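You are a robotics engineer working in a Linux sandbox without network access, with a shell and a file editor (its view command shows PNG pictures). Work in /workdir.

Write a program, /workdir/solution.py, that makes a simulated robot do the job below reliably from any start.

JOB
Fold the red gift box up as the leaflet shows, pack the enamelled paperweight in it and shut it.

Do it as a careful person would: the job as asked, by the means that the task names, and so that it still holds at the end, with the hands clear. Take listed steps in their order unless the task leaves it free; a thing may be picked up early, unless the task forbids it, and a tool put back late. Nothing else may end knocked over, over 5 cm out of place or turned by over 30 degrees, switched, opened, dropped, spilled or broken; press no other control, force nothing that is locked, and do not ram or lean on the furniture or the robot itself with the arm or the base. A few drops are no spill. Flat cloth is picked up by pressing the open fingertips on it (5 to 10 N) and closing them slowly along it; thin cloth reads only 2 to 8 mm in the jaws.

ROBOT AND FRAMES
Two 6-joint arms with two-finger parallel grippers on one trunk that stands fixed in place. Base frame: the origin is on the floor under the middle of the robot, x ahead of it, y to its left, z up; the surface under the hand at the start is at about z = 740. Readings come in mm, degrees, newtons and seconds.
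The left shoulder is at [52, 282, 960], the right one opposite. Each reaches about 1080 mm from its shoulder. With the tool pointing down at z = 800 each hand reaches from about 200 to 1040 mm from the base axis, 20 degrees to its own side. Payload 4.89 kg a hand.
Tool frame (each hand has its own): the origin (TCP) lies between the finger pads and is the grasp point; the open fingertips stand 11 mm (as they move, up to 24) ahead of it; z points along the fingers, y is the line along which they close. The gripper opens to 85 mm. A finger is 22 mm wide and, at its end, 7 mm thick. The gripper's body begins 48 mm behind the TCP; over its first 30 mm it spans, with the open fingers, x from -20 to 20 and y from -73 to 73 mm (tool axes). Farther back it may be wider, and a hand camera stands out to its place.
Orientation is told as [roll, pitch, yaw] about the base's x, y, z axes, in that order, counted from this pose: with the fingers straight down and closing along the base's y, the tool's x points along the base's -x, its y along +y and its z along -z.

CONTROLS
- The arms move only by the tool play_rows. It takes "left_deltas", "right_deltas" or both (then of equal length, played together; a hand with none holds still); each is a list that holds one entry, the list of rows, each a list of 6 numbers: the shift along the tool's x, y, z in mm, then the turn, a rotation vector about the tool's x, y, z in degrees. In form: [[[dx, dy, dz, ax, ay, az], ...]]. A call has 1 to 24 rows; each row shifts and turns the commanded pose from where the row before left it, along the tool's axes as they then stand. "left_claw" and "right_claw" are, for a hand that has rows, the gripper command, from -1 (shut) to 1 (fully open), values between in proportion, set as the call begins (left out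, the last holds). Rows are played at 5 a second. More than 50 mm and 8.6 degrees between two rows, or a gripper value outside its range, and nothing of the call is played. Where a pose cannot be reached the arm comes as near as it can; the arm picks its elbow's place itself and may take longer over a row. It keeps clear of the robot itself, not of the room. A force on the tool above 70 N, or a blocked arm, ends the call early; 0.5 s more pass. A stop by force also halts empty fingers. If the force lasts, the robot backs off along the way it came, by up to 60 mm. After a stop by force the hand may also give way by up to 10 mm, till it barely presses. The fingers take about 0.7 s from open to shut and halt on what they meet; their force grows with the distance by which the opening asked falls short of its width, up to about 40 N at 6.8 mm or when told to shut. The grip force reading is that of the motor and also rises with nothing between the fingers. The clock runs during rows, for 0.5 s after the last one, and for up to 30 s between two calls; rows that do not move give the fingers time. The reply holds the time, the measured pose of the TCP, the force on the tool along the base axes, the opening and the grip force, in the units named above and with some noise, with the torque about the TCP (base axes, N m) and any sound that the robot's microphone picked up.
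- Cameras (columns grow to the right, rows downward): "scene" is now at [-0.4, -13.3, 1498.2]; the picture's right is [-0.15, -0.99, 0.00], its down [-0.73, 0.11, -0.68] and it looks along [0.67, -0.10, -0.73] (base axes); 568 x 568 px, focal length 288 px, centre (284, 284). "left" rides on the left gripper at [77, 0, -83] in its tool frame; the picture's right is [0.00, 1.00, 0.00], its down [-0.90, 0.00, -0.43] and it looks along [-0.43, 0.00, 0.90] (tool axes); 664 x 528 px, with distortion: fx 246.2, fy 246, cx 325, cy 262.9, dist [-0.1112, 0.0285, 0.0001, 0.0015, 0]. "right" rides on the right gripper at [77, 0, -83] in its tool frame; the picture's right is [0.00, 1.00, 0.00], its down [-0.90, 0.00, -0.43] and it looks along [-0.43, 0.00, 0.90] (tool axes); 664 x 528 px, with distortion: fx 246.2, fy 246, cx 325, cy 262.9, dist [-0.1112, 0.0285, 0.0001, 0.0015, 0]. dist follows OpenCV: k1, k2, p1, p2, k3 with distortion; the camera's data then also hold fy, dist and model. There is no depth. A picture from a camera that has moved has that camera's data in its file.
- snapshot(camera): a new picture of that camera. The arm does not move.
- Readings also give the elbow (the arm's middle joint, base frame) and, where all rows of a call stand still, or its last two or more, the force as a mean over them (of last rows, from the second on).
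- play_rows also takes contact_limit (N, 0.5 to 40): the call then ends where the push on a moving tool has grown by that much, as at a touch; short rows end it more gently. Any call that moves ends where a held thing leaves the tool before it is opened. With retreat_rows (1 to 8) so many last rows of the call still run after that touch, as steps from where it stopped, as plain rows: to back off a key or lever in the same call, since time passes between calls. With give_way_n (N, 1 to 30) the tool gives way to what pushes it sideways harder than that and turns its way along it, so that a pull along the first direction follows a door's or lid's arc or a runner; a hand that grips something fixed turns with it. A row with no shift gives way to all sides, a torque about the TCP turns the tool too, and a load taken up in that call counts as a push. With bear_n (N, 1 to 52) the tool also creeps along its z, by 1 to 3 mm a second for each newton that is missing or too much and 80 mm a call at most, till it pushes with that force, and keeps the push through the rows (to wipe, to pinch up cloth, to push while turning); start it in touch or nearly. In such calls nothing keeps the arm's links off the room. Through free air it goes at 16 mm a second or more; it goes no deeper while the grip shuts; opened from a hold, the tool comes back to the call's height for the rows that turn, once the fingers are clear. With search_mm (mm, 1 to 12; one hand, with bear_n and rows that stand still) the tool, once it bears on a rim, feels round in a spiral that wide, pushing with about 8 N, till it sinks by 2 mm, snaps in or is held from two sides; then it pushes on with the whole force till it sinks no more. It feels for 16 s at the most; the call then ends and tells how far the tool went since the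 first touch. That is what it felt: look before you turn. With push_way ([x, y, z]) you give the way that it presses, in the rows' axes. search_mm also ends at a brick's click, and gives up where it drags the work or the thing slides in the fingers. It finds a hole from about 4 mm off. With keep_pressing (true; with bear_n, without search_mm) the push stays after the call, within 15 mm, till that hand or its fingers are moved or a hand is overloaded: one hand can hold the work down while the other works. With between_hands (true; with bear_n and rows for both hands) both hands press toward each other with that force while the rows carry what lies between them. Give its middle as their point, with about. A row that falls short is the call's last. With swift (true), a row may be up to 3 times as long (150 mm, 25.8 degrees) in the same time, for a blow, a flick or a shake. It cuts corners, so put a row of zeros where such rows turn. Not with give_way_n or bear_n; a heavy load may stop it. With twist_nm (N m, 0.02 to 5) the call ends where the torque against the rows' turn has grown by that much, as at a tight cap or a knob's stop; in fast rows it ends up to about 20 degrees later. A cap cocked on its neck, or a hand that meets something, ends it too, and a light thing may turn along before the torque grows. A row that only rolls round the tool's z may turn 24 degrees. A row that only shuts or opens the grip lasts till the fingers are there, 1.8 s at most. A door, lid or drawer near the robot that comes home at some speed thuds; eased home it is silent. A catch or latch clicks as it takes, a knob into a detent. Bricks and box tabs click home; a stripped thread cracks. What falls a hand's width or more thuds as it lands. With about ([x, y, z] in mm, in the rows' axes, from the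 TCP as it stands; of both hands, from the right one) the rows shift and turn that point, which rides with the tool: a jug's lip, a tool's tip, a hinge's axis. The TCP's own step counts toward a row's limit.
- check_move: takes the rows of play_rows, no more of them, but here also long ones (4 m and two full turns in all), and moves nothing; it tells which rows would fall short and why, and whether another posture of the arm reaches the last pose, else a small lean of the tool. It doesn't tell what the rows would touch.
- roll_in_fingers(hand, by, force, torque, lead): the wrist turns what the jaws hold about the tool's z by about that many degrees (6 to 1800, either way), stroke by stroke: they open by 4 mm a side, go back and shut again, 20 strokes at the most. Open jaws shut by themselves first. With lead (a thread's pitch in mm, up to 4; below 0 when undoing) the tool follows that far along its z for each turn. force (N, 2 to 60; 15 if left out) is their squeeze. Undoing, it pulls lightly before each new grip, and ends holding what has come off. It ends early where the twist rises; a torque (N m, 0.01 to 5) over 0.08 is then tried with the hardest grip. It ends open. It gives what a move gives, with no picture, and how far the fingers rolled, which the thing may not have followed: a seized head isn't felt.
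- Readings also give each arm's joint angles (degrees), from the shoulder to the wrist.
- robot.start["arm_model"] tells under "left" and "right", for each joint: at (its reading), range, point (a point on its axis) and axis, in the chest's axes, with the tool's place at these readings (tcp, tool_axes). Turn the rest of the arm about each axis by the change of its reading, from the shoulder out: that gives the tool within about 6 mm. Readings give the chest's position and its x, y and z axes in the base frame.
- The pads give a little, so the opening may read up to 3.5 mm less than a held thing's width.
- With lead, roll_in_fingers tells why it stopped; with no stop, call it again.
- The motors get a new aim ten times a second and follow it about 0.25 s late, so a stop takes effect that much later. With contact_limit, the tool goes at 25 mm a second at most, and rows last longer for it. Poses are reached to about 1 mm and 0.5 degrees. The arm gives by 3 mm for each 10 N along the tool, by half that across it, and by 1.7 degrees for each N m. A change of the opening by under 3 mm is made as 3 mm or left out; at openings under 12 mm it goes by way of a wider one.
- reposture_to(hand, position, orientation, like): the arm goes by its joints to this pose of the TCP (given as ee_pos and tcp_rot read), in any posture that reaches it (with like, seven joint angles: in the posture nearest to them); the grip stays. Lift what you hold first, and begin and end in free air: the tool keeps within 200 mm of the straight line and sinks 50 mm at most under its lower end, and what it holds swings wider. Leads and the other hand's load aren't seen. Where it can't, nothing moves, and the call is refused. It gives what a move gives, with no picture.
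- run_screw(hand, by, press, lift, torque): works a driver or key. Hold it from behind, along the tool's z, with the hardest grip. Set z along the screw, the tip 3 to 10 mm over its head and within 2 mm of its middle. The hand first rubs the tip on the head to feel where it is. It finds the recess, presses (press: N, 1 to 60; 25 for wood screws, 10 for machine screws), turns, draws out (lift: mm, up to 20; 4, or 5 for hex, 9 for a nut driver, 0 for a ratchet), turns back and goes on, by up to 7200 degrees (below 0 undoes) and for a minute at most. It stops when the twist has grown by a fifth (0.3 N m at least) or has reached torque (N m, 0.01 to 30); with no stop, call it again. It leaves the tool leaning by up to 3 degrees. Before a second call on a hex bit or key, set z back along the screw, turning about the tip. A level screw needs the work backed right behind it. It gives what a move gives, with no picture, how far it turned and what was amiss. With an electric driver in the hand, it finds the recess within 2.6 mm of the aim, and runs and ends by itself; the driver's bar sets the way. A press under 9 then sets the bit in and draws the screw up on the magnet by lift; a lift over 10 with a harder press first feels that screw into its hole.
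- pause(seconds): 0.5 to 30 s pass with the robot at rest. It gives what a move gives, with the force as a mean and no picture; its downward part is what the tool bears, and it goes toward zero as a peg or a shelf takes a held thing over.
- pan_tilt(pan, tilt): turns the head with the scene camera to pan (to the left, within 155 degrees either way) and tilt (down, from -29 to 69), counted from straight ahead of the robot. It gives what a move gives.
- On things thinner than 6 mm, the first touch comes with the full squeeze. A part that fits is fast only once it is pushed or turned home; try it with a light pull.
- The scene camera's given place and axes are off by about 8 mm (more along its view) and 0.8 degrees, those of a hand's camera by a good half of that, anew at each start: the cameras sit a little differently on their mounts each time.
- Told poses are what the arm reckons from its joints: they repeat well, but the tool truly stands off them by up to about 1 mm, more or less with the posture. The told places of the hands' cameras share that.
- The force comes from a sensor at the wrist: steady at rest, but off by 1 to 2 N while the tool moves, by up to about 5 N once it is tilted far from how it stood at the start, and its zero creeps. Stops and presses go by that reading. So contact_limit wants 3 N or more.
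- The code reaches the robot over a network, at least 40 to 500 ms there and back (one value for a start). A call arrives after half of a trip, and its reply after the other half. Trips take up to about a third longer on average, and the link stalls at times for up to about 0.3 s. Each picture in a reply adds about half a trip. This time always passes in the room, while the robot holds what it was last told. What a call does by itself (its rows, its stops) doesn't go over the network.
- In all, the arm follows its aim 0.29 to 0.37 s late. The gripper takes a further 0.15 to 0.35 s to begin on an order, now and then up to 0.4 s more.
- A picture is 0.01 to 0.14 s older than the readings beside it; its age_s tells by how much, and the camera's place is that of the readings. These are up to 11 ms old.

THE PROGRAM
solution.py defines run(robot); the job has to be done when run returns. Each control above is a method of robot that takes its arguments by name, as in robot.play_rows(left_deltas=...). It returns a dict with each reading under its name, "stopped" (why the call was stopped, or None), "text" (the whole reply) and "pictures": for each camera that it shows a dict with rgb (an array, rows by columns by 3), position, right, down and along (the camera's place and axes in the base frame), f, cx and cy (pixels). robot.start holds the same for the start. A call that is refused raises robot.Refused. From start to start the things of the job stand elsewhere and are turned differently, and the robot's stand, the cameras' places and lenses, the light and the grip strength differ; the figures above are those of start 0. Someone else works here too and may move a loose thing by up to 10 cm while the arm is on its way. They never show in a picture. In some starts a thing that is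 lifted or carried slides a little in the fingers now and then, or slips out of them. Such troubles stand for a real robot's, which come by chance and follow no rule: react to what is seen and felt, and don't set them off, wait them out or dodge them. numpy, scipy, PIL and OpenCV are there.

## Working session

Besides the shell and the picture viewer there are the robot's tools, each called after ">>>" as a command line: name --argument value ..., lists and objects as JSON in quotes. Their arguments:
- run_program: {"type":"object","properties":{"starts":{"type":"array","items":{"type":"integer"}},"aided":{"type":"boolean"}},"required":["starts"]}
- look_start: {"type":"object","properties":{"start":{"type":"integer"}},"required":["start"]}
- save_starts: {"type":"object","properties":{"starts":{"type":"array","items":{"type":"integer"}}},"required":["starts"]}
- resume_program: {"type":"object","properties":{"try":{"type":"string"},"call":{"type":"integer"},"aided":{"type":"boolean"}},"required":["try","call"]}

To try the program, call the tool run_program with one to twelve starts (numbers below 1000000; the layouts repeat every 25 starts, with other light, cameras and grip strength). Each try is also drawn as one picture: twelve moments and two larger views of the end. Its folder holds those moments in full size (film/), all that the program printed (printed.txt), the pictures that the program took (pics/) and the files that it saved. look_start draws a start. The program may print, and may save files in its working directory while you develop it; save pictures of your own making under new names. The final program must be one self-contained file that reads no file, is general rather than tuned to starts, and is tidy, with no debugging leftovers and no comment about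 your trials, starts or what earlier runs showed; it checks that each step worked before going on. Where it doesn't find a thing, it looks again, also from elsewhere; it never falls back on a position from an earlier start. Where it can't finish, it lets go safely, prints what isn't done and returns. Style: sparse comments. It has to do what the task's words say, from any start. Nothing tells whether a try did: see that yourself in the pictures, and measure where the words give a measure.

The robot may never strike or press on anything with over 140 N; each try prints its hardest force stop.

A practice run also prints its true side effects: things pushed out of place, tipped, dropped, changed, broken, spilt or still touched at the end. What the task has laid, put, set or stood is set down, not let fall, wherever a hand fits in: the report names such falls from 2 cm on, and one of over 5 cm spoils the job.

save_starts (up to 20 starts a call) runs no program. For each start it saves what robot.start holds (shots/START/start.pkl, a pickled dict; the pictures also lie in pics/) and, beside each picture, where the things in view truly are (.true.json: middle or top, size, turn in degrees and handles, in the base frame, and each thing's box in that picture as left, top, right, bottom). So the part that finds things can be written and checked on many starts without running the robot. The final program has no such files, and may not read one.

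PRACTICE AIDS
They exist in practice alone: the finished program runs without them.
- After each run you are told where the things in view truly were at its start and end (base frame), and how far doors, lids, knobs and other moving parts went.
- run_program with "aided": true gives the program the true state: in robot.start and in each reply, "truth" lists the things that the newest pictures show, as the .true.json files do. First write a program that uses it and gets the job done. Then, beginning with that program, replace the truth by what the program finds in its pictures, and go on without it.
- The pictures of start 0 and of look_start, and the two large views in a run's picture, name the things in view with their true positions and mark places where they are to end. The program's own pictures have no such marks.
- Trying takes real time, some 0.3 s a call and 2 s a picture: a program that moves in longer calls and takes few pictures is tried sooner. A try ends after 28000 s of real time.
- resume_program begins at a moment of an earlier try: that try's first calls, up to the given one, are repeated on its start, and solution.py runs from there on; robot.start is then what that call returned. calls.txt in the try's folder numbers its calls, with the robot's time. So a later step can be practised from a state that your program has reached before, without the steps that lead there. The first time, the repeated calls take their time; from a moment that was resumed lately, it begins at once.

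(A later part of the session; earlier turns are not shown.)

View /workdir/tmp/a.png

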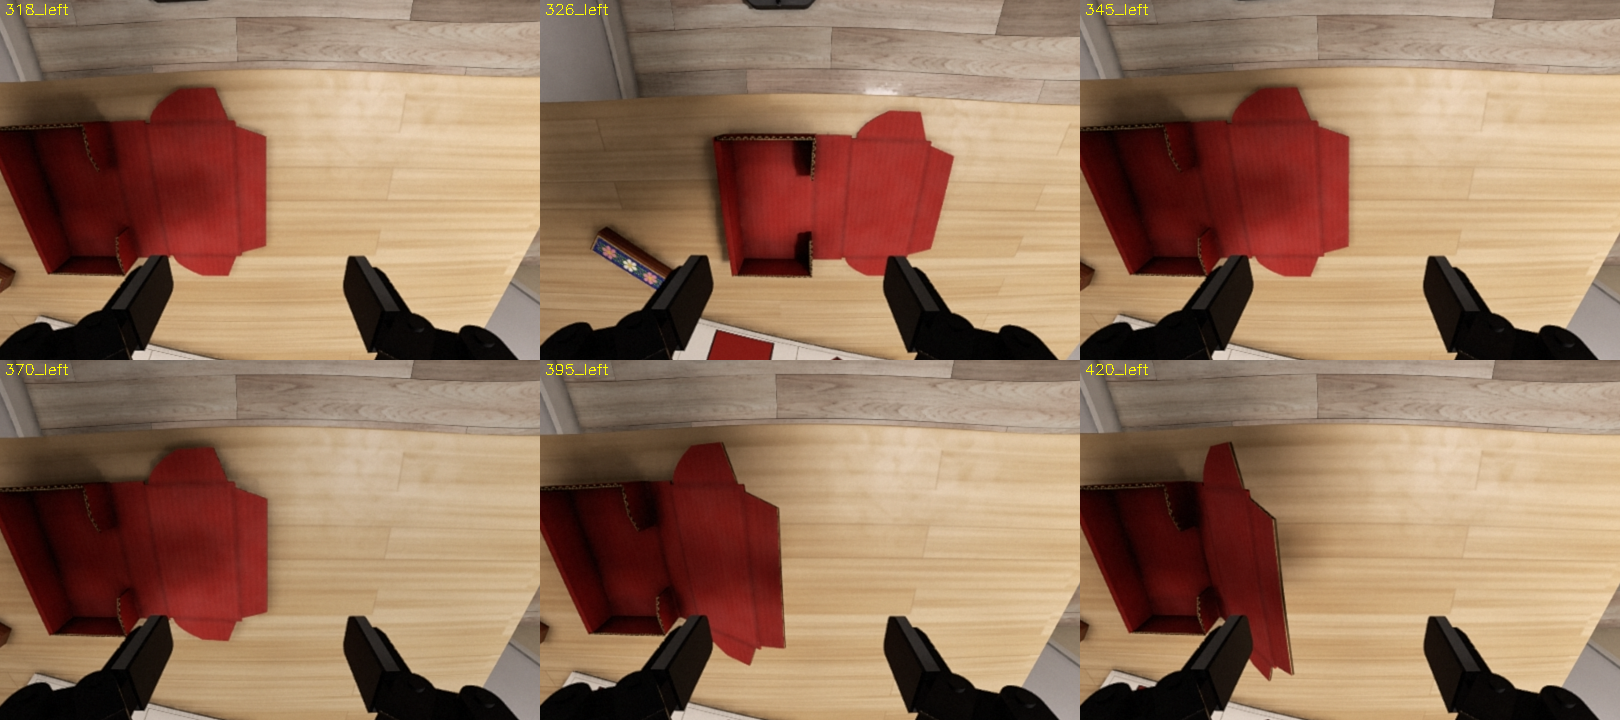

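```bash
cd /workdir && grep -c "truth\|pickle" solution.py; cmp solution.py old/solution_117.py && echo same; wc -l src/*.py; grep -n "def raise_back" -A70 src/*.py | head -150
```

```text
0
same
  179 src/a_geom.py
  189 src/b_vision.py
  138 src/c_scene.py
  175 src/d_arms.py
  161 src/e_plan.py
  778 src/f_job.py
 1620 total
src/f_job.py:457:    def raise_back(self, task):
src/f_job.py-458-        """Tip the tray up onto its back wall and set it down again; the cover comes halfway up with it."""
src/f_job.py-459-        arms, station = self.arms, self.take_station(task)[0]
src/f_job.py-460-        hand, end = station.worker, np.sign(station.spots[1][0])
src/f_job.py-461-
src/f_job.py-462-        def at(angle, out=0):
src/f_job.py-463-            return self.box.pose(*tipped(end, angle, out))
src/f_job.py-464-
src/f_job.py-465-        arms.settle(hand, at(0, 110), at(0, 60), opening=30)
src/f_job.py-466-        self.pinch(hand, at(0), 'side wall')
src/f_job.py-467-        self.box.loose.add(task)
src/f_job.py-468-        self.height = 180
src/f_job.py-469-        arms.move(hand, *map(at, np.linspace(0, 97, 20)), rest=1, carrying=True)
src/f_job.py-470-        arms.pause(5)
src/f_job.py-471-        arms.move(hand, *map(at, np.linspace(97, 0, 20)), rest=1, carrying=True, contact_limit=15)
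src/f_job.py-472-        arms.grip(hand, 30)
src/f_job.py-473-        arms.move(hand, at(0, 70))
src/f_job.py-474-        self.box.angles.update(RAISED)
src/f_job.py-475-        self.see_cover(LEFT)
src/f_job.py-476-        if self.box.angles['back wall'] < 35:
src/f_job.py-477-            raise Trouble('the cover sank back')
src/f_job.py-478-
src/f_job.py-479-    def fold_wing(self, name):
src/f_job.py-480-        """Twist a wing inward between the fingers, then squeeze it against the lid."""
src/f_job.py-481-        arms, hand, s = self.arms, self.take_station(name, 48, 85)[0].worker, ENDS[name[-1]]
src/f_job.py-482-
src/f_job.py-483-        def at(angle, y=170):
src/f_job.py-484-            return self.box.pose(*on_wing(name, self.box.angles, angle, y))
src/f_job.py-485-
src/f_job.py-486-        def on_lid(x, off, y=172):
src/f_job.py-487-            return self.box.pose(*astride('lid', self.box.angles, s * x, y, off))
src/f_job.py-488-
src/f_job.py-489-        angle = 0
src/f_job.py-490-        if name in self.box.loose:
src/f_job.py-491-            arms.move(hand, on_lid(66, 20, 260), opening=70, rest=2)
src/f_job.py-492-            angle = read_angle(self.look(hand), self.box, name)
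src/f_job.py-493-        self.box.loose.add(name)
src/f_job.py-494-        if angle < 50:
src/f_job.py-495-            arms.settle(hand, at(angle, 215), opening=50)
src/f_job.py-496-            self.pinch(hand, at(angle), 'wing')
src/f_job.py-497-            arms.move(hand, *map(at, np.linspace(angle, 128, 17)), rest=5)
src/f_job.py-498-            arms.move(hand, *map(at, range(120, 63, -8)))
src/f_job.py-499-            arms.grip(hand, 24)
src/f_job.py-500-            arms.move(hand, at(64, 225))
src/f_job.py-501-        if angle < 85:
src/f_job.py-502-            arms.settle(hand, on_lid(130, -2, 225), on_lid(130, -2), opening=40)
src/f_job.py-503-            arms.move(hand, on_lid(86, -2), step=8, rest=1)
src/f_job.py-504-            arms.grip(hand, 20)
src/f_job.py-505-            arms.move(hand, on_lid(80, 8.5), on_lid(62, 8.5), step=5, rest=1)
src/f_job.py-506-            squeeze = 14.5 if angle < 70 else 12.0
src/f_job.py-507-            arms.move(hand, on_lid(62, squeeze / 2 - 1.5), step=2, opening=squeeze, rest=3)
src/f_job.py-508-            arms.pause(3)
src/f_job.py-509-            arms.move(hand, on_lid(66, 20), step=5, opening=70, rest=2)
src/f_job.py-510-            arms.move(hand, on_lid(66, 20, 260), rest=1)
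src/f_job.py-511-        self.box.angles[name] = 90
src/f_job.py-512-        self.check_angles(hand, {name: 82})
src/f_job.py-513-
src/f_job.py-514-    def fold_flap(self, name):
src/f_job.py-515-        """Pinch the flap and turn it about its crease. It is left underbent: its spring keeps the lid shut."""
src/f_job.py-516-        arms, hand = self.arms, self.take_station(name, 48, 85)[0].worker
src/f_job.py-517-        bend = read_angle(self.see_cover(hand), self.box, name) if name in self.box.loose else 0
src/f_job.py-518-        rest = np.array([self.box.angles['back wall'], self.box.angles['lid']])
src/f_job.py-519-
src/f_job.py-520-        def on_flap(angle, y=219.5):
src/f_job.py-521-            wall, lid = rest + (np.array([32, 0]) - rest) * max(angle - 50, 0) / 53
src/f_job.py-522-            return self.box.pose(*astride(name, {'back wall': wall, 'lid': lid, name: angle}, 0, y))
src/f_job.py-523-
src/f_job.py-524-        self.box.loose.add(name)
src/f_job.py-525-        if bend < 45:
src/f_job.py-526-            arms.settle(hand, on_flap(bend, 260), opening=50)
src/f_job.py-527-            self.pinch(hand, on_flap(bend), name)
```

View /workdir/tmp/leaf117.png

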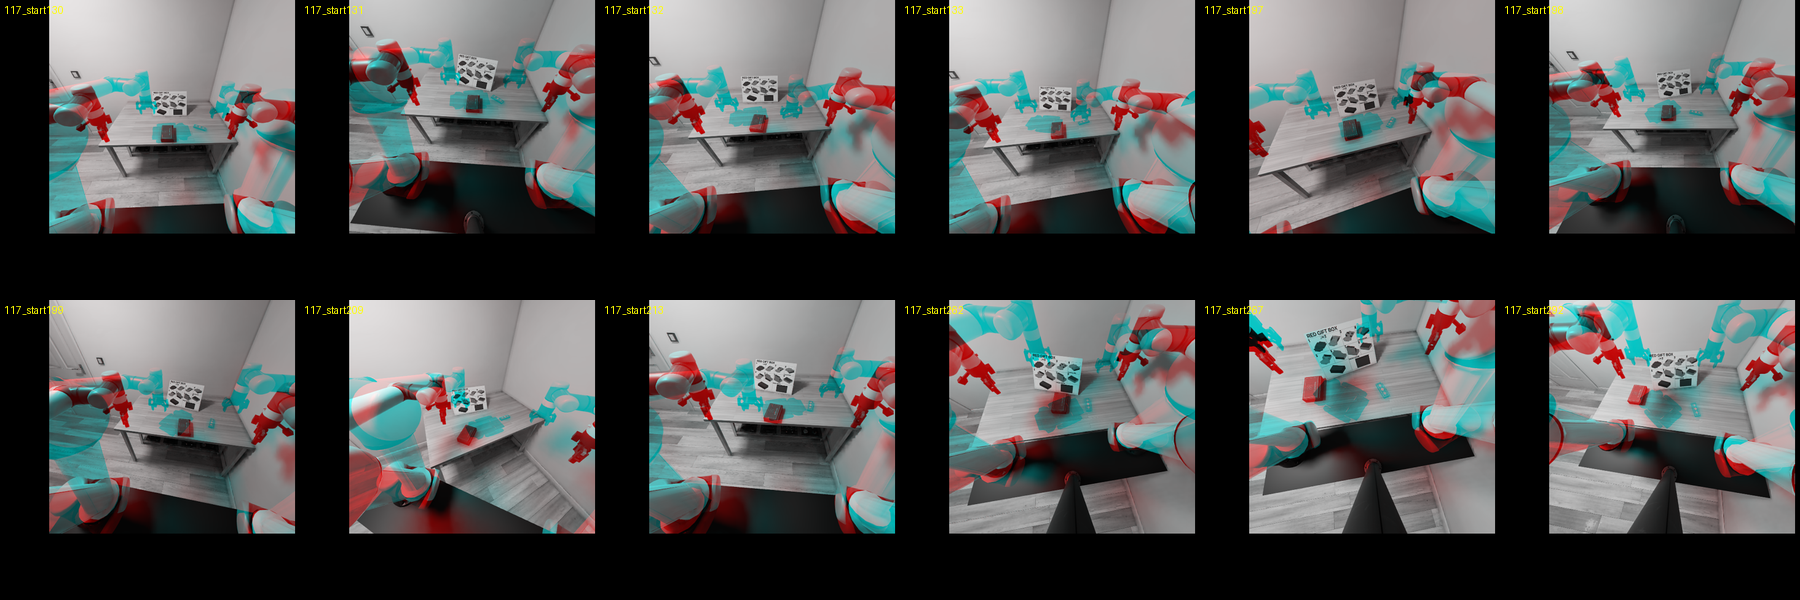

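```bash
cd /workdir && cat src/f_job.py | sed -n 1,300p
```

```text
# ---------------------------------------------------------------- the job

ROLL = ('front wall', 'wall top', 'inner wall')


class Job:
    def __init__(self, robot):
        self.robot, self.arms = robot, Arms(robot)
        self.mounts = {name: np.zeros(6) for name in MOUNT_ERROR}
        self.box = self.table = self.pin = self.pinned = None
        self.done, self.tried = [], []
        self.height, self.margin, self.dropped = HOVER, 2, False

    def agenda(self):
        sides = ['side-', 'side+'] if not self.box or abs(wrap(self.box.yaw)) < 90 else ['side+', 'side-']
        return [task for task in ['find'] + sides + AFTER_SIDES if task not in self.done]

    def do(self, task):
        kind = task.rstrip('+-')
        if kind == 'find':
            self.find()
        else:
            self.make_room()
            {'side': self.fold_side, 'front ear': self.fold_ear, 'back ear': self.fold_ear, 'front wall': self.roll_front,
             'back wall': self.raise_back, 'wing': self.fold_wing, 'flap': self.fold_flap,
             'pack': self.pack, 'shut': self.shut}[kind](task)
        self.done.append(task)

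    # ---- looking

    def view(self, camera):
        return View(camera, self.robot.snapshot(camera=camera)['pictures'][camera], self.mounts[camera])

    def outlooks(self):
        """Views of the table, each from somewhere else."""
        self.park()
        yield self.view('scene')
        pan, tilt = self.robot.start['head pan, tilt']
        for aside in (25, -25):
            self.robot.pan_tilt(pan=pan + aside, tilt=tilt)
            view = self.view('scene')
            self.robot.pan_tilt(pan=pan, tilt=tilt)
            yield view
        for hand, k in SIGN.items():
            self.arms.settle(hand, np.array([600, 100 * k, TABLE + 320, 180, -10, 0]), opening=85)
            view = self.view(hand)
            self.park()
            yield view

    def locate(self, view, guess, shift=128, twist=40):
        """The box in a view, sought ever farther from a guess; None if too little of it shows."""
        def fits(box):
            hits, share = agreement(view, box)
            return hits >= 28 and share > 0.75

        def trials():
            yield [fit_box([view], guess, spans=spans) for spans in ((5, 3, 2), (12, 6, 3, 2), (16, 12, 8, 5, 3, 2))]
            searched = search_box(view, guess, shift, twist)
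            yield [searched]
            sides = [side for side in ('side+', 'side-') if side in guess.angles]
            yield [fit_box([view], box.bent({side: angle}), spans=(5, 3, 2))
                   for box in (guess, searched) for side in sides for angle in (70, 76, 82, 88, 94)]

        for boxes in trials():
            if any(map(fits, boxes)):
                return best_fit(view, filter(fits, boxes))
        return None

    def look(self, hand, tolerance=20):
        """Correct the box's place with a hand's camera; while it is pinned, a poor view may pass."""
        view = self.view(hand)
        seen = self.locate(view, self.box)
        if seen:
            expected, self.box = self.box, seen
            if seen.gap(expected) > tolerance:
                raise Trouble('the box has moved')
        elif self.pin is None:
            raise Trouble('the box is not seen where it should be')
        return view

    def survey(self):
        """Find the box again, first from afar and then from above."""
        for view in self.outlooks():
            rough = self.locate(view, self.box) or self.locate(view, self.box, 200, 180) or self.box
            scene = view if view.name == 'scene' else self.view('scene')
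            hand = LEFT if rough.origin[1] > 0 else RIGHT
            self.arms.settle(hand, within_reach(hand, np.r_[rough.world(MIDDLE) + [-50, 0, 210], 180, 0, 0]), opening=85)
            above = self.view(hand)
            guesses = [rough, self.box] + ([match_cover(above, self.box)] if 'lid' in self.box.angles else [])
            seen = list(filter(None, (self.locate(above, guess) for guess in guesses)))
            if seen:
                self.box = best_fit(above, seen)
                if self.agenda()[0] not in ('pack', 'shut'):
                    self.table = Table(scene, self.box)
                return
            self.park()
        raise Trouble('the box is not to be seen')

    def find(self):
        """Find the blank, and use its known outline to calibrate all three cameras."""
        for mount in self.mounts.values():
            mount[:] = 0
        self.box = next(filter(None, (find_blank(view) for view in self.outlooks())), None)
        if not self.box:
            raise Trouble('the blank is not to be seen')
        scene, views = self.view('scene'), []
        rough = fit_box([scene], self.box)
        for hand, k in SIGN.items():
            for offset in [(-20, 90 * k, 130, *leaning(90 * k, 20)), (-10, 0, 140, 180, 0, 0),
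                           (-50, -70 * k, 160, -90 * k, 0, 0), (-90, 20 * k, 180, 180, -15, 0)]:
                self.arms.settle(hand, within_reach(hand, np.r_[self.box.world(MIDDLE), 0, 0, 0] + offset), opening=85)
                views.append(self.view(hand))
                self.box = search_box(views[-1], self.box, 64, 5)
            self.park()
        scene.mount[:3] = scene.axes @ (self.box.world(MIDDLE) - rough.world(MIDDLE))
        self.box = fit_box(views + [scene], self.box, calibrate=True, spans=(16, 10, 6, 3, 2))
        shares = [agreement(view, self.box)[1] for view in views + [scene]]
        if min(shares) < 0.65 or np.mean(shares) < 0.88:
            raise Trouble('the views of the blank disagree')
        self.table = Table(scene, self.box)

    # ---- getting about

    def lift_clear(self, hand):
        arms, self.pin = self.arms, None
        if 1.5 < arms.width(hand) < 8:
            arms.grip(hand, 30)
        pose = arms.aim[hand]
        if arms.width(hand) > 8 and np.linalg.norm(pose[4:]) > 20 and pose[2] < TABLE + self.height - 10:
            arms.move(hand, within_reach(hand, pose - np.r_[50 * tool_axes(pose)[:, 2], 0, 0, 0]))
        arms.rise(hand, self.height)

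    def let_go(self):
        for hand in sorted(SIGN, key=lambda hand: -self.arms.measured(hand)[2]):
            self.lift_clear(hand)

    def retire(self, hand, aside=ASIDE, height=290):
        self.lift_clear(hand)
        spot = within_reach(hand, np.array([430, aside * SIGN[hand], TABLE + height, 180 - 60 * SIGN[hand], 0, 0]))
        if np.linalg.norm(self.arms.aim[hand][:3] - spot[:3]) > 20:
            clear = within_reach(hand, self.arms.aim[hand] + [0, 0, 20, 0, 0, 0])
            self.arms.settle(hand, clear, at_height(spot, max(clear[2] - TABLE, height)), spot)

    def park(self):
        """Both hands out of the scene camera's way; one that the other blocks goes second."""
        hands = sorted(SIGN, key=lambda hand: SIGN[hand] * self.arms.aim[hand][1])
        with suppress(OutOfReach):
            self.let_go()
            self.retire(hands[0])
        for hand in hands[::-1]:
            self.retire(hand)

    def step_aside(self, hand, *places, gap=290):
        """Take a hand out of the other's way, to its own side of the box and of these places."""
        k = SIGN[hand]
        aside = gap + max(k * place.world(MIDDLE)[1] for place in (self.box, *places))
        if k * self.arms.aim[hand][1] > aside - 20:
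            self.lift_clear(hand)
        elif hand == RIGHT and aside > ASIDE:
            self.retire(hand)
        else:
            self.retire(hand, aside, self.height + 20)

    def hover(self, hand, spot, opening=0):
        self.arms.rise(hand, self.height)
        if self.pin is None:
            self.step_aside(OTHER[hand])
        self.arms.settle(hand, at_height(self.box.pose(*spot), self.height), opening=opening)
        return self.look(hand)

    def hold(self, hand, spot, force):
        """Pin the card with shut fingertips; the push stays while the other hand works."""
        self.hover(hand, spot)
        pose = self.box.pose(*spot)
        self.arms.descend(hand, pose + [0, 0, 16, 0, 0, 0])
        before = self.arms.force(hand)
        self.arms.move(hand, pose + [0, 0, 9, 0, 0, 0], step=4)
        self.arms.bear(hand, force, keep_pressing=True)
        strain = (self.arms.force(hand) - before)[:2]
        self.arms.bear(hand, force, self.arms.aim[hand] + np.r_[0.25 * strain, 0, 0, 0, 0], keep_pressing=True)
        if (self.arms.force(hand) - before)[2] < force / 2 or abs(self.arms.measured(hand)[2] - pose[2] - 6) > 7:
            raise Trouble('the holding hand found no firm card')

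    def pinch(self, hand, pose, what):
        if self.arms.settle(hand, pose, step=10, contact_limit=6):
            raise Trouble(f'the fingers landed on the {what}')
        self.arms.grip(hand, 0)
        if not 1.5 < self.arms.width(hand) < 8:
            self.arms.grip(hand, 30)
            raise Trouble(f'the fingers missed the {what}')

    def take_station(self, task, force=40, opening=0):
        """Set one hand to hold the box and the other over its work; returns the station and the worker's view."""
        def merit(way):
            spare = leeway(self.table, way, self.box.origin[None, :2], self.box.yaw)[0]
            return spare > 0, -self.tried.count((task, way.worker)), spare

        station = max(stations(task, self.box.yaw), key=merit)
        self.tried.append((task, station.worker))
        if station.hold is None:
            self.let_go()
            self.step_aside(OTHER[station.worker], gap=450)
        elif self.pin is None or not np.allclose(self.pin, station.hold, atol=3):
            self.let_go()
            self.hold(OTHER[station.worker], station.hold, force)
            self.pin, self.pinned = station.hold, self.box
        return station, self.hover(station.worker, station.spots[0], opening)

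    # ---- moving the box to where both hands reach it

    def make_room(self):
        tasks = self.agenda()
        count = 2 if tasks[0] == 'pack' and not self.dropped else 1
        urgent, later = tasks[:count], tasks[count:]

        def spare(place):
            return min(best_leeway(self.table, task, place.origin[None, :2], place.yaw)[0] for task in urgent)

        for _ in range(5):
            if spare(self.box) >= self.margin:
                return
            ends = [end for end in ENDS if 'side' + end in self.done]
            goal = choose_place(self.table, self.box, urgent, later if ends else [], self.margin, sliding=not ends)
            if spare(goal) < spare(self.box) + 5:
                break
            self.let_go()
            if ends:
                self.carry(goal, ends)
            else:
                self.slide(goal)
        if spare(self.box) < -15:
            raise Trouble('there is no room to work')

    def slide(self, goal):
        """Draw the flat blank toward a place with a fingertip; it follows only part of the way."""
        shift = self.box.local(goal.origin)
        way = shift / np.linalg.norm(shift)
        start = MIDDLE + 25 * way
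        finish = start + min(np.linalg.norm(shift) / 0.6, 90) * way
        options = [(hand, leaning(180 - 50 * k - self.box.yaw, lean)) for hand, k in SIGN.items() for lean in (0, 25)]
        hand, tool = max(options, key=lambda option: min(
            reach(option[0], self.box.pose(*spot, *option[1])) for spot in (start, finish)))
        self.hold(hand, (*start, *tool), 12)
        self.arms.bear(hand, 12, self.arms.aim[hand] + np.r_[self.box.axes @ (finish - start), 0, 0, 0], step=8,
                       contact_limit=25)
        self.arms.rise(hand, self.height)
        self.box = self.box.moved(self.box.child(*0.6 * (finish - start)[:2], 0))
        self.look(hand, tolerance=np.inf)

    def carry(self, goal, ends):
        hand, grip, way = plan_carry(self.table, self.box, goal, ends, 28 if 'pack' in self.done else 14)
        self.step_aside(OTHER[hand], *way, gap=330)
        self.hover(hand, grip, opening=30)
        self.arms.descend(hand, self.box.pose(*grip))
        self.arms.grip(hand, 0)
        if not 1.5 < self.arms.width(hand) < 8:
            self.arms.grip(hand, 30)
            raise Trouble('the fingers missed the side wall')
        try:
            blocked = self.arms.move(hand, *(place.pose(*grip) + [0, 0, 1.5, 0, 0, 0] for place in [self.box] + way),
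                                     step=15, carrying=True, contact_limit=12)
        finally:
            x, y, _, azimuth, _, _ = self.arms.measured(hand)
            self.box = self.box.moved(Place(x, y, azimuth - grip[3], TABLE).child(-grip[0], 0, 0))
            self.arms.grip(hand, 30)
        if blocked:
            raise Trouble('the box met something')
        self.arms.rise(hand, self.height)
        self.look(hand, tolerance=60)

    # ---- folding

    def lift_edge(self, hand, at, length, push, top):
        """Press a fingertip against a flat panel's cut edge and lift it by friction; tells whether it was felt to rise.

        at(u, z) is the pose with the finger's face u out from the hinge and its end z above the table."""
        arms = self.arms
        outward = at(1, 0)[:3] - at(0, 0)[:3]

        def height():
            return arms.measured(hand)[2] - TABLE

        arms.descend(hand, at(length + 6, 4.5))
        free = arms.force(hand)
        # A panel that juts far over the table's edge droops.
        skim = 0.7 if self.table.support(at(length - 11, 0)) > -20 else -5
        for depth in (-1.8, -2.6, -3.4):
            touched = arms.move(hand, at(length + 6, depth), step=0.5, rest=2, contact_limit=15)
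            if touched or (arms.force(hand) - free)[2] > 2.5:
                skim = height() + 0.8
                break
        u, z, pressure, retakes = length + 2, skim + 0.3, 0.0, 3
        arms.move(hand, at(length + 6, z), at(u, z), step=3, rest=1)
        while pressure < push - 1.5:
            if u < length - 14:
                arms.move(hand, at(u + 3, 8), at(length + 7, 8))
                return False
            if pressure > 2.5 and height() > skim + 0.45 and retakes:
```

```bash
cd /workdir && cat dev.py; cat build.sh; cat tmp/mkstate185.py; ls runs | tail -15; cat runs/117_start131/printed.txt; sed -n 295,325p runs/117_start131/calls.txt | cut -c1-220
```

```text
# ======== development overlay ========
import pickle, os, time, traceback
np.set_printoptions(precision=1, suppress=True, linewidth=220)
RESUME = None
STOP_AFTER = None
ONCE = False
_T = {}
_print=print; _NOTES=[]
def print(*a,**k):
    with open('log.txt','a') as f: _print(*a,**k,file=f)
    t=' '.join(map(str,a))
    if t and not t.startswith((' ','*','got')): _NOTES.append(t[:70])
_SH = {'left side':'side-','right side':'side+','left front ear':'front ear-','right front ear':'front ear+','left back ear':'back ear-','right back ear':'back ear+','left lid wing':'wing-','right lid wing':'wing+','lid flap':'flap'}
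def _short(n): return ''.join(w[0] for w in n.rstrip('+-').split())+(n[-1] if n[-1] in '+-' else '') if n!='flap' else 'fl'
def _truth(r):
    t=r.get('truth')
    if t:
        t=t['things'] if isinstance(t,dict) else t
        for x in t:
            n=x['name'].replace('red gift box ',''); _T[_SH.get(n,n)]=x
        _T['fresh']={_SH.get(x['name'].replace('red gift box ',''),x['name'].replace('red gift box ','')) for x in t}
def _angs(): return ' '.join(f"{_short(n)}={_T[n]['now']:.0f}" for n in PANELS if n in _T and abs(_T[n].get('now',0))>.6)
_LAST={}
def _changes():
    out=[]
    for n in PANELS:
        if n in _T and abs(_T[n].get('now',0)-_LAST.get(n,0))>1.5: _LAST[n]=_T[n]['now']; out.append(f"{_short(n)}={_LAST[n]:.0f}")
    w=_T.get('enamelled paperweight')
    if w and np.linalg.norm(np.subtract(w['centre'],_LAST.get('w',0)))>2: _LAST['w']=w['centre']; out.append(f"pw{np.round(w['centre'])}")
    return ' '.join(out)
def _true_box():
    b=_T.get('red gift box')
    if not b: return None
    P=[(0,0)];Q=[b['centre'][:2]]
    for n in ('side-','side+','front wall','back wall'):
        if n in _T['fresh']: P.append(PANELS[n][1][:2]);Q.append(_T[n]['pivot'][:2])
    P=np.array(P,float);Q=np.array(Q,float); a=[np.radians(b['yaw'])]
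    if len(P)>2:
        H=(P-P.mean(0)).T@(Q-Q.mean(0)); a.append(np.arctan2(H[0,1]-H[1,0],H[0,0]+H[1,1]))
    yaw=np.degrees(np.angle(np.exp(1j*np.array(a)).sum()))
    return Place(*(Q-P@turn([0,0,yaw])[:2,:2].T).mean(0),yaw,TABLE)
def _err(box):
    t=_true_box()
    return '' if t is None else f"err{t.local(box.origin)[:2]}{wrap(box.yaw-t.yaw):.1f}"
class _Robot:
    def __init__(s,r): s._r=r; s.start=r.start; s.Refused=r.Refused; s.n=0; s.pics=0; s.clock=0; s.top=0
    def __getattr__(s,k):
        f=getattr(s._r,k)
        def g(**a):
            r=f(**a); _truth(r); s.n+=1; s.clock=r.get('clock',s.clock)
            if r.get('stopped') and 'as was asked' not in r['stopped']: print('   STOP',r['stopped'][:110])
            for l in r['text'].splitlines():
                if l.startswith('heard'): print('  ',l,f'[{s.clock:.0f}]')
            return r
        return g
_look,_do,_move,_find,_survey=Job.look,Job.do,Arms.move,Job.find,Job.survey
_J=[None]; _LK=[]
def _save(job,view,tag):
    d=dict(job.__dict__); keep=dict(mounts=job.mounts,angles=job.box.angles,loose=job.box.loose)
    keep['box']=(*job.box.origin[:2],job.box.yaw); keep['camera']=view.name; keep['truth']={k:v for k,v in _T.items()}
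    keep['position']=view.position; keep['tag']=tag
    pickle.dump(keep,open(f'look_{job.robot.n:03d}.pkl','wb'))
def look(self,hand,**k):
    b=self.box; v0=self.view; got=[]
    self.view=lambda c:(got.append(v0(c)),got[-1])[1]
    try: return _look(self,hand,**k)
    finally:
        del self.view
        h,s=agreement(got[0],self.box)
        _LK.append(f"{hand[0]}{self.robot.n}:{h}/{s:.2f} d{self.box.gap(b):.0f} {_err(self.box)}"+''.join(f" {_short(n)}{self.box.angles[n]-_T[n]['now']:+.0f}" for n in SWAYING if n in self.box.angles and n in _T)); _save(self,got[0],self.agenda()[0])
def do(self,task):
    _J[0]=self; _LK.clear(); t0=self.robot.clock
    st={k:v for k,v in self.__dict__.items() if k not in('robot','arms','box','table')}
    if self.box: st['angles'],st['loose']=self.box.angles,self.box.loose
    st['box']=self.box and (*self.box.origin[:2],self.box.yaw); st['table']=self.table and self.table.__dict__; st['aim']=self.arms.aim
    pickle.dump(st,open(f"state_{task.replace(' ','_')}_{t0:.0f}.pkl",'wb'))
    try: _do(self,task)
    except Trouble as e:
        if ONCE: print('TROUBLE',e); raise SystemExit
        raise
    finally:
        est=' '.join(f'{_short(n)}={a:.0f}' for n,a in (self.box.angles if self.box else {}).items() if n in (task,'side'+task[-1]) or (task in('shut','flap') and n in SWAYING))
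        print(f"* {task} [{t0:.1f}-{self.robot.clock:.0f}] box{self.box.origin[:2].round() if self.box else ''}{self.box.yaw if self.box else 0:.0f} est {est} | true {_angs()}")
        if _LK: print('    ',' ; '.join(_LK))
    if task==STOP_AFTER: raise SystemExit
def move(self,hand,*p,**k):
    try: return _move(self,hand,*p,**k)
    finally:
        j=_J[0]
        if j and j.box and j.agenda():
            print(f"      @{self.robot.n} {hand[0]} {j.box.local(self.measured(hand)[:3])} F{self.force(hand)@j.box.axes} w{self.width(hand):.0f}",_changes())
def find(self):
    _find(self); print('   calib',{k:v.round(1).tolist() for k,v in self.mounts.items()},_err(self.box),'edge',round(self.table.edge))
def survey(self):
    _survey(self); print('   survey',self.box.origin[:2].round(),round(self.box.yaw),_err(self.box))
Job.look,Job.do,Arms.move,Job.find,Job.survey=look,do,move,find,survey
for _n in('carry','slide'):
    def _w(f,n):
        def g(self,goal,*a):
            print(f'   {n} {self.box.origin[:2].round()}{self.box.yaw:.0f} -> {goal.origin[:2]}{goal.yaw:.0f}',end=' ')
            try: f(self,goal,*a)
            finally: print(f'got {self.box.origin[:2].round()}{self.box.yaw:.0f}')
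        return g
    setattr(Job,_n,_w(getattr(Job,_n),_n))
_fw=find_weight
def find_weight(view,table,near,shift,*a):
    p=_fw(view,table,near,shift,*a); w=_T.get('enamelled paperweight')
    print('   weight',view.name,p and p.lie,w and w.get('tilt'),p and p.origin[:2].round(),(p.origin[:2]-w['centre'][:2],round(wrap(2*(p.yaw-w['yaw']))/2)) if p and w else '')
    return p
_init,_run=Job.__init__,run
def init(self,robot):
    _init(self,robot)
    if RESUME:
        st=pickle.load(open(RESUME,'rb')); self.arms.aim=st.pop('aim') or self.arms.aim
        st['box']=Box(*st['box'],st.pop('angles'),st.pop('loose')); t=Table.__new__(Table); t.__dict__.update(st['table']); st['table']=t
        st.pop('floor',None); self.__dict__.update(st); robot.clock=robot.start['clock']
Job.__init__=init
def run(robot):
    try: _run(_Robot(robot))
    except SystemExit: pass
    except Exception: print(traceback.format_exc()); _print(traceback.format_exc()[-500:])
    _print(' | '.join(_NOTES)); _print(_angs())
_ch=_changes
def _changes():
    l=_T.get('box leaflet'); s=''
    if l and (np.linalg.norm(np.subtract(l['centre'],_LAST.get('leaf',0)))>2): _LAST['leaf']=l['centre']; s=f' LEAF{np.round(l["centre"])}{l["yaw"]:.0f}'
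    return _ch()+s
#!/bin/bash
# build.sh final | build.sh dev ['extra python lines']
cd /workdir; cat src/[a-f]_*.py > solution.py
if [ "$1" = dev ]; then cat dev.py >> solution.py; echo "$2" >> solution.py; fi
python3 -c "import ast;ast.parse(open('solution.py').read())" && python3 -m pyflakes solution.py 2>/dev/null | head
import sys,pickle; sys.path.insert(0,'tmp')
from cover_all import *
d='runs/108_start185'
V,box0,m,fs=replay(d)
J=Job.__new__(Job)
pic=load(d+'/pics/458_right.png'); v=View('right',pic,m['right'])
b=Box(724,26,-21,{**ang,'back wall':41,'lid':0},set()); b=J.locate(v,b); print(b.origin,b.yaw,r(b),m)
sc=View('scene',load(d+'/pics/400_scene.png'),m['scene'])
st=dict(mounts=m,pin=None,pinned=None,done=['find','side-','side+']+AFTER_SIDES[:-2],tried=[],height=180,margin=2,dropped=True,angles=b.angles,loose=set(),box=(*b.origin[:2],b.yaw),table=Table(V[1],box0).__dict__,aim=None)
pickle.dump(st,open('tmp/state185.pkl','wb'))
115_start243
115_start61
116_start242
117_start130
117_start131
117_start132
117_start133
117_start197
117_start198
117_start199
117_start209
117_start213
117_start262
117_start267
117_start292
back wall: the cover sank back
back wall: the cover sank back
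back wall: the cover sank back
back wall: the cover sank back
295 583.3 s play_rows
296 584.6 s play_rows
297 584.8 s check_move
298 586.7 s play_rows
299 586.9 s check_move
300 591.4 s play_rows
301 591.6 s snapshot
302 592.5 s check_move
303 595.6 s play_rows
304 595.9 s snapshot
305 596.5 s check_move
306 600.3 s play_rows
307 600.6 s snapshot
308 605.8 s play_rows
309 606.1 s snapshot
310 606.6 s check_move
311 609.3 s play_rows
312 613.6 s play_rows
313 615.9 s play_rows
314 616.1 s check_move
315 621.2 s play_rows
316 626.9 s pause
317 627.2 s check_move
318 633.6 s play_rows
319 635.7 s play_rows
320 637.0 s play_rows
321 637.2 s check_move
322 639.1 s play_rows
323 639.4 s check_move
324 643.9 s play_rows
325 644.2 s snapshot
```

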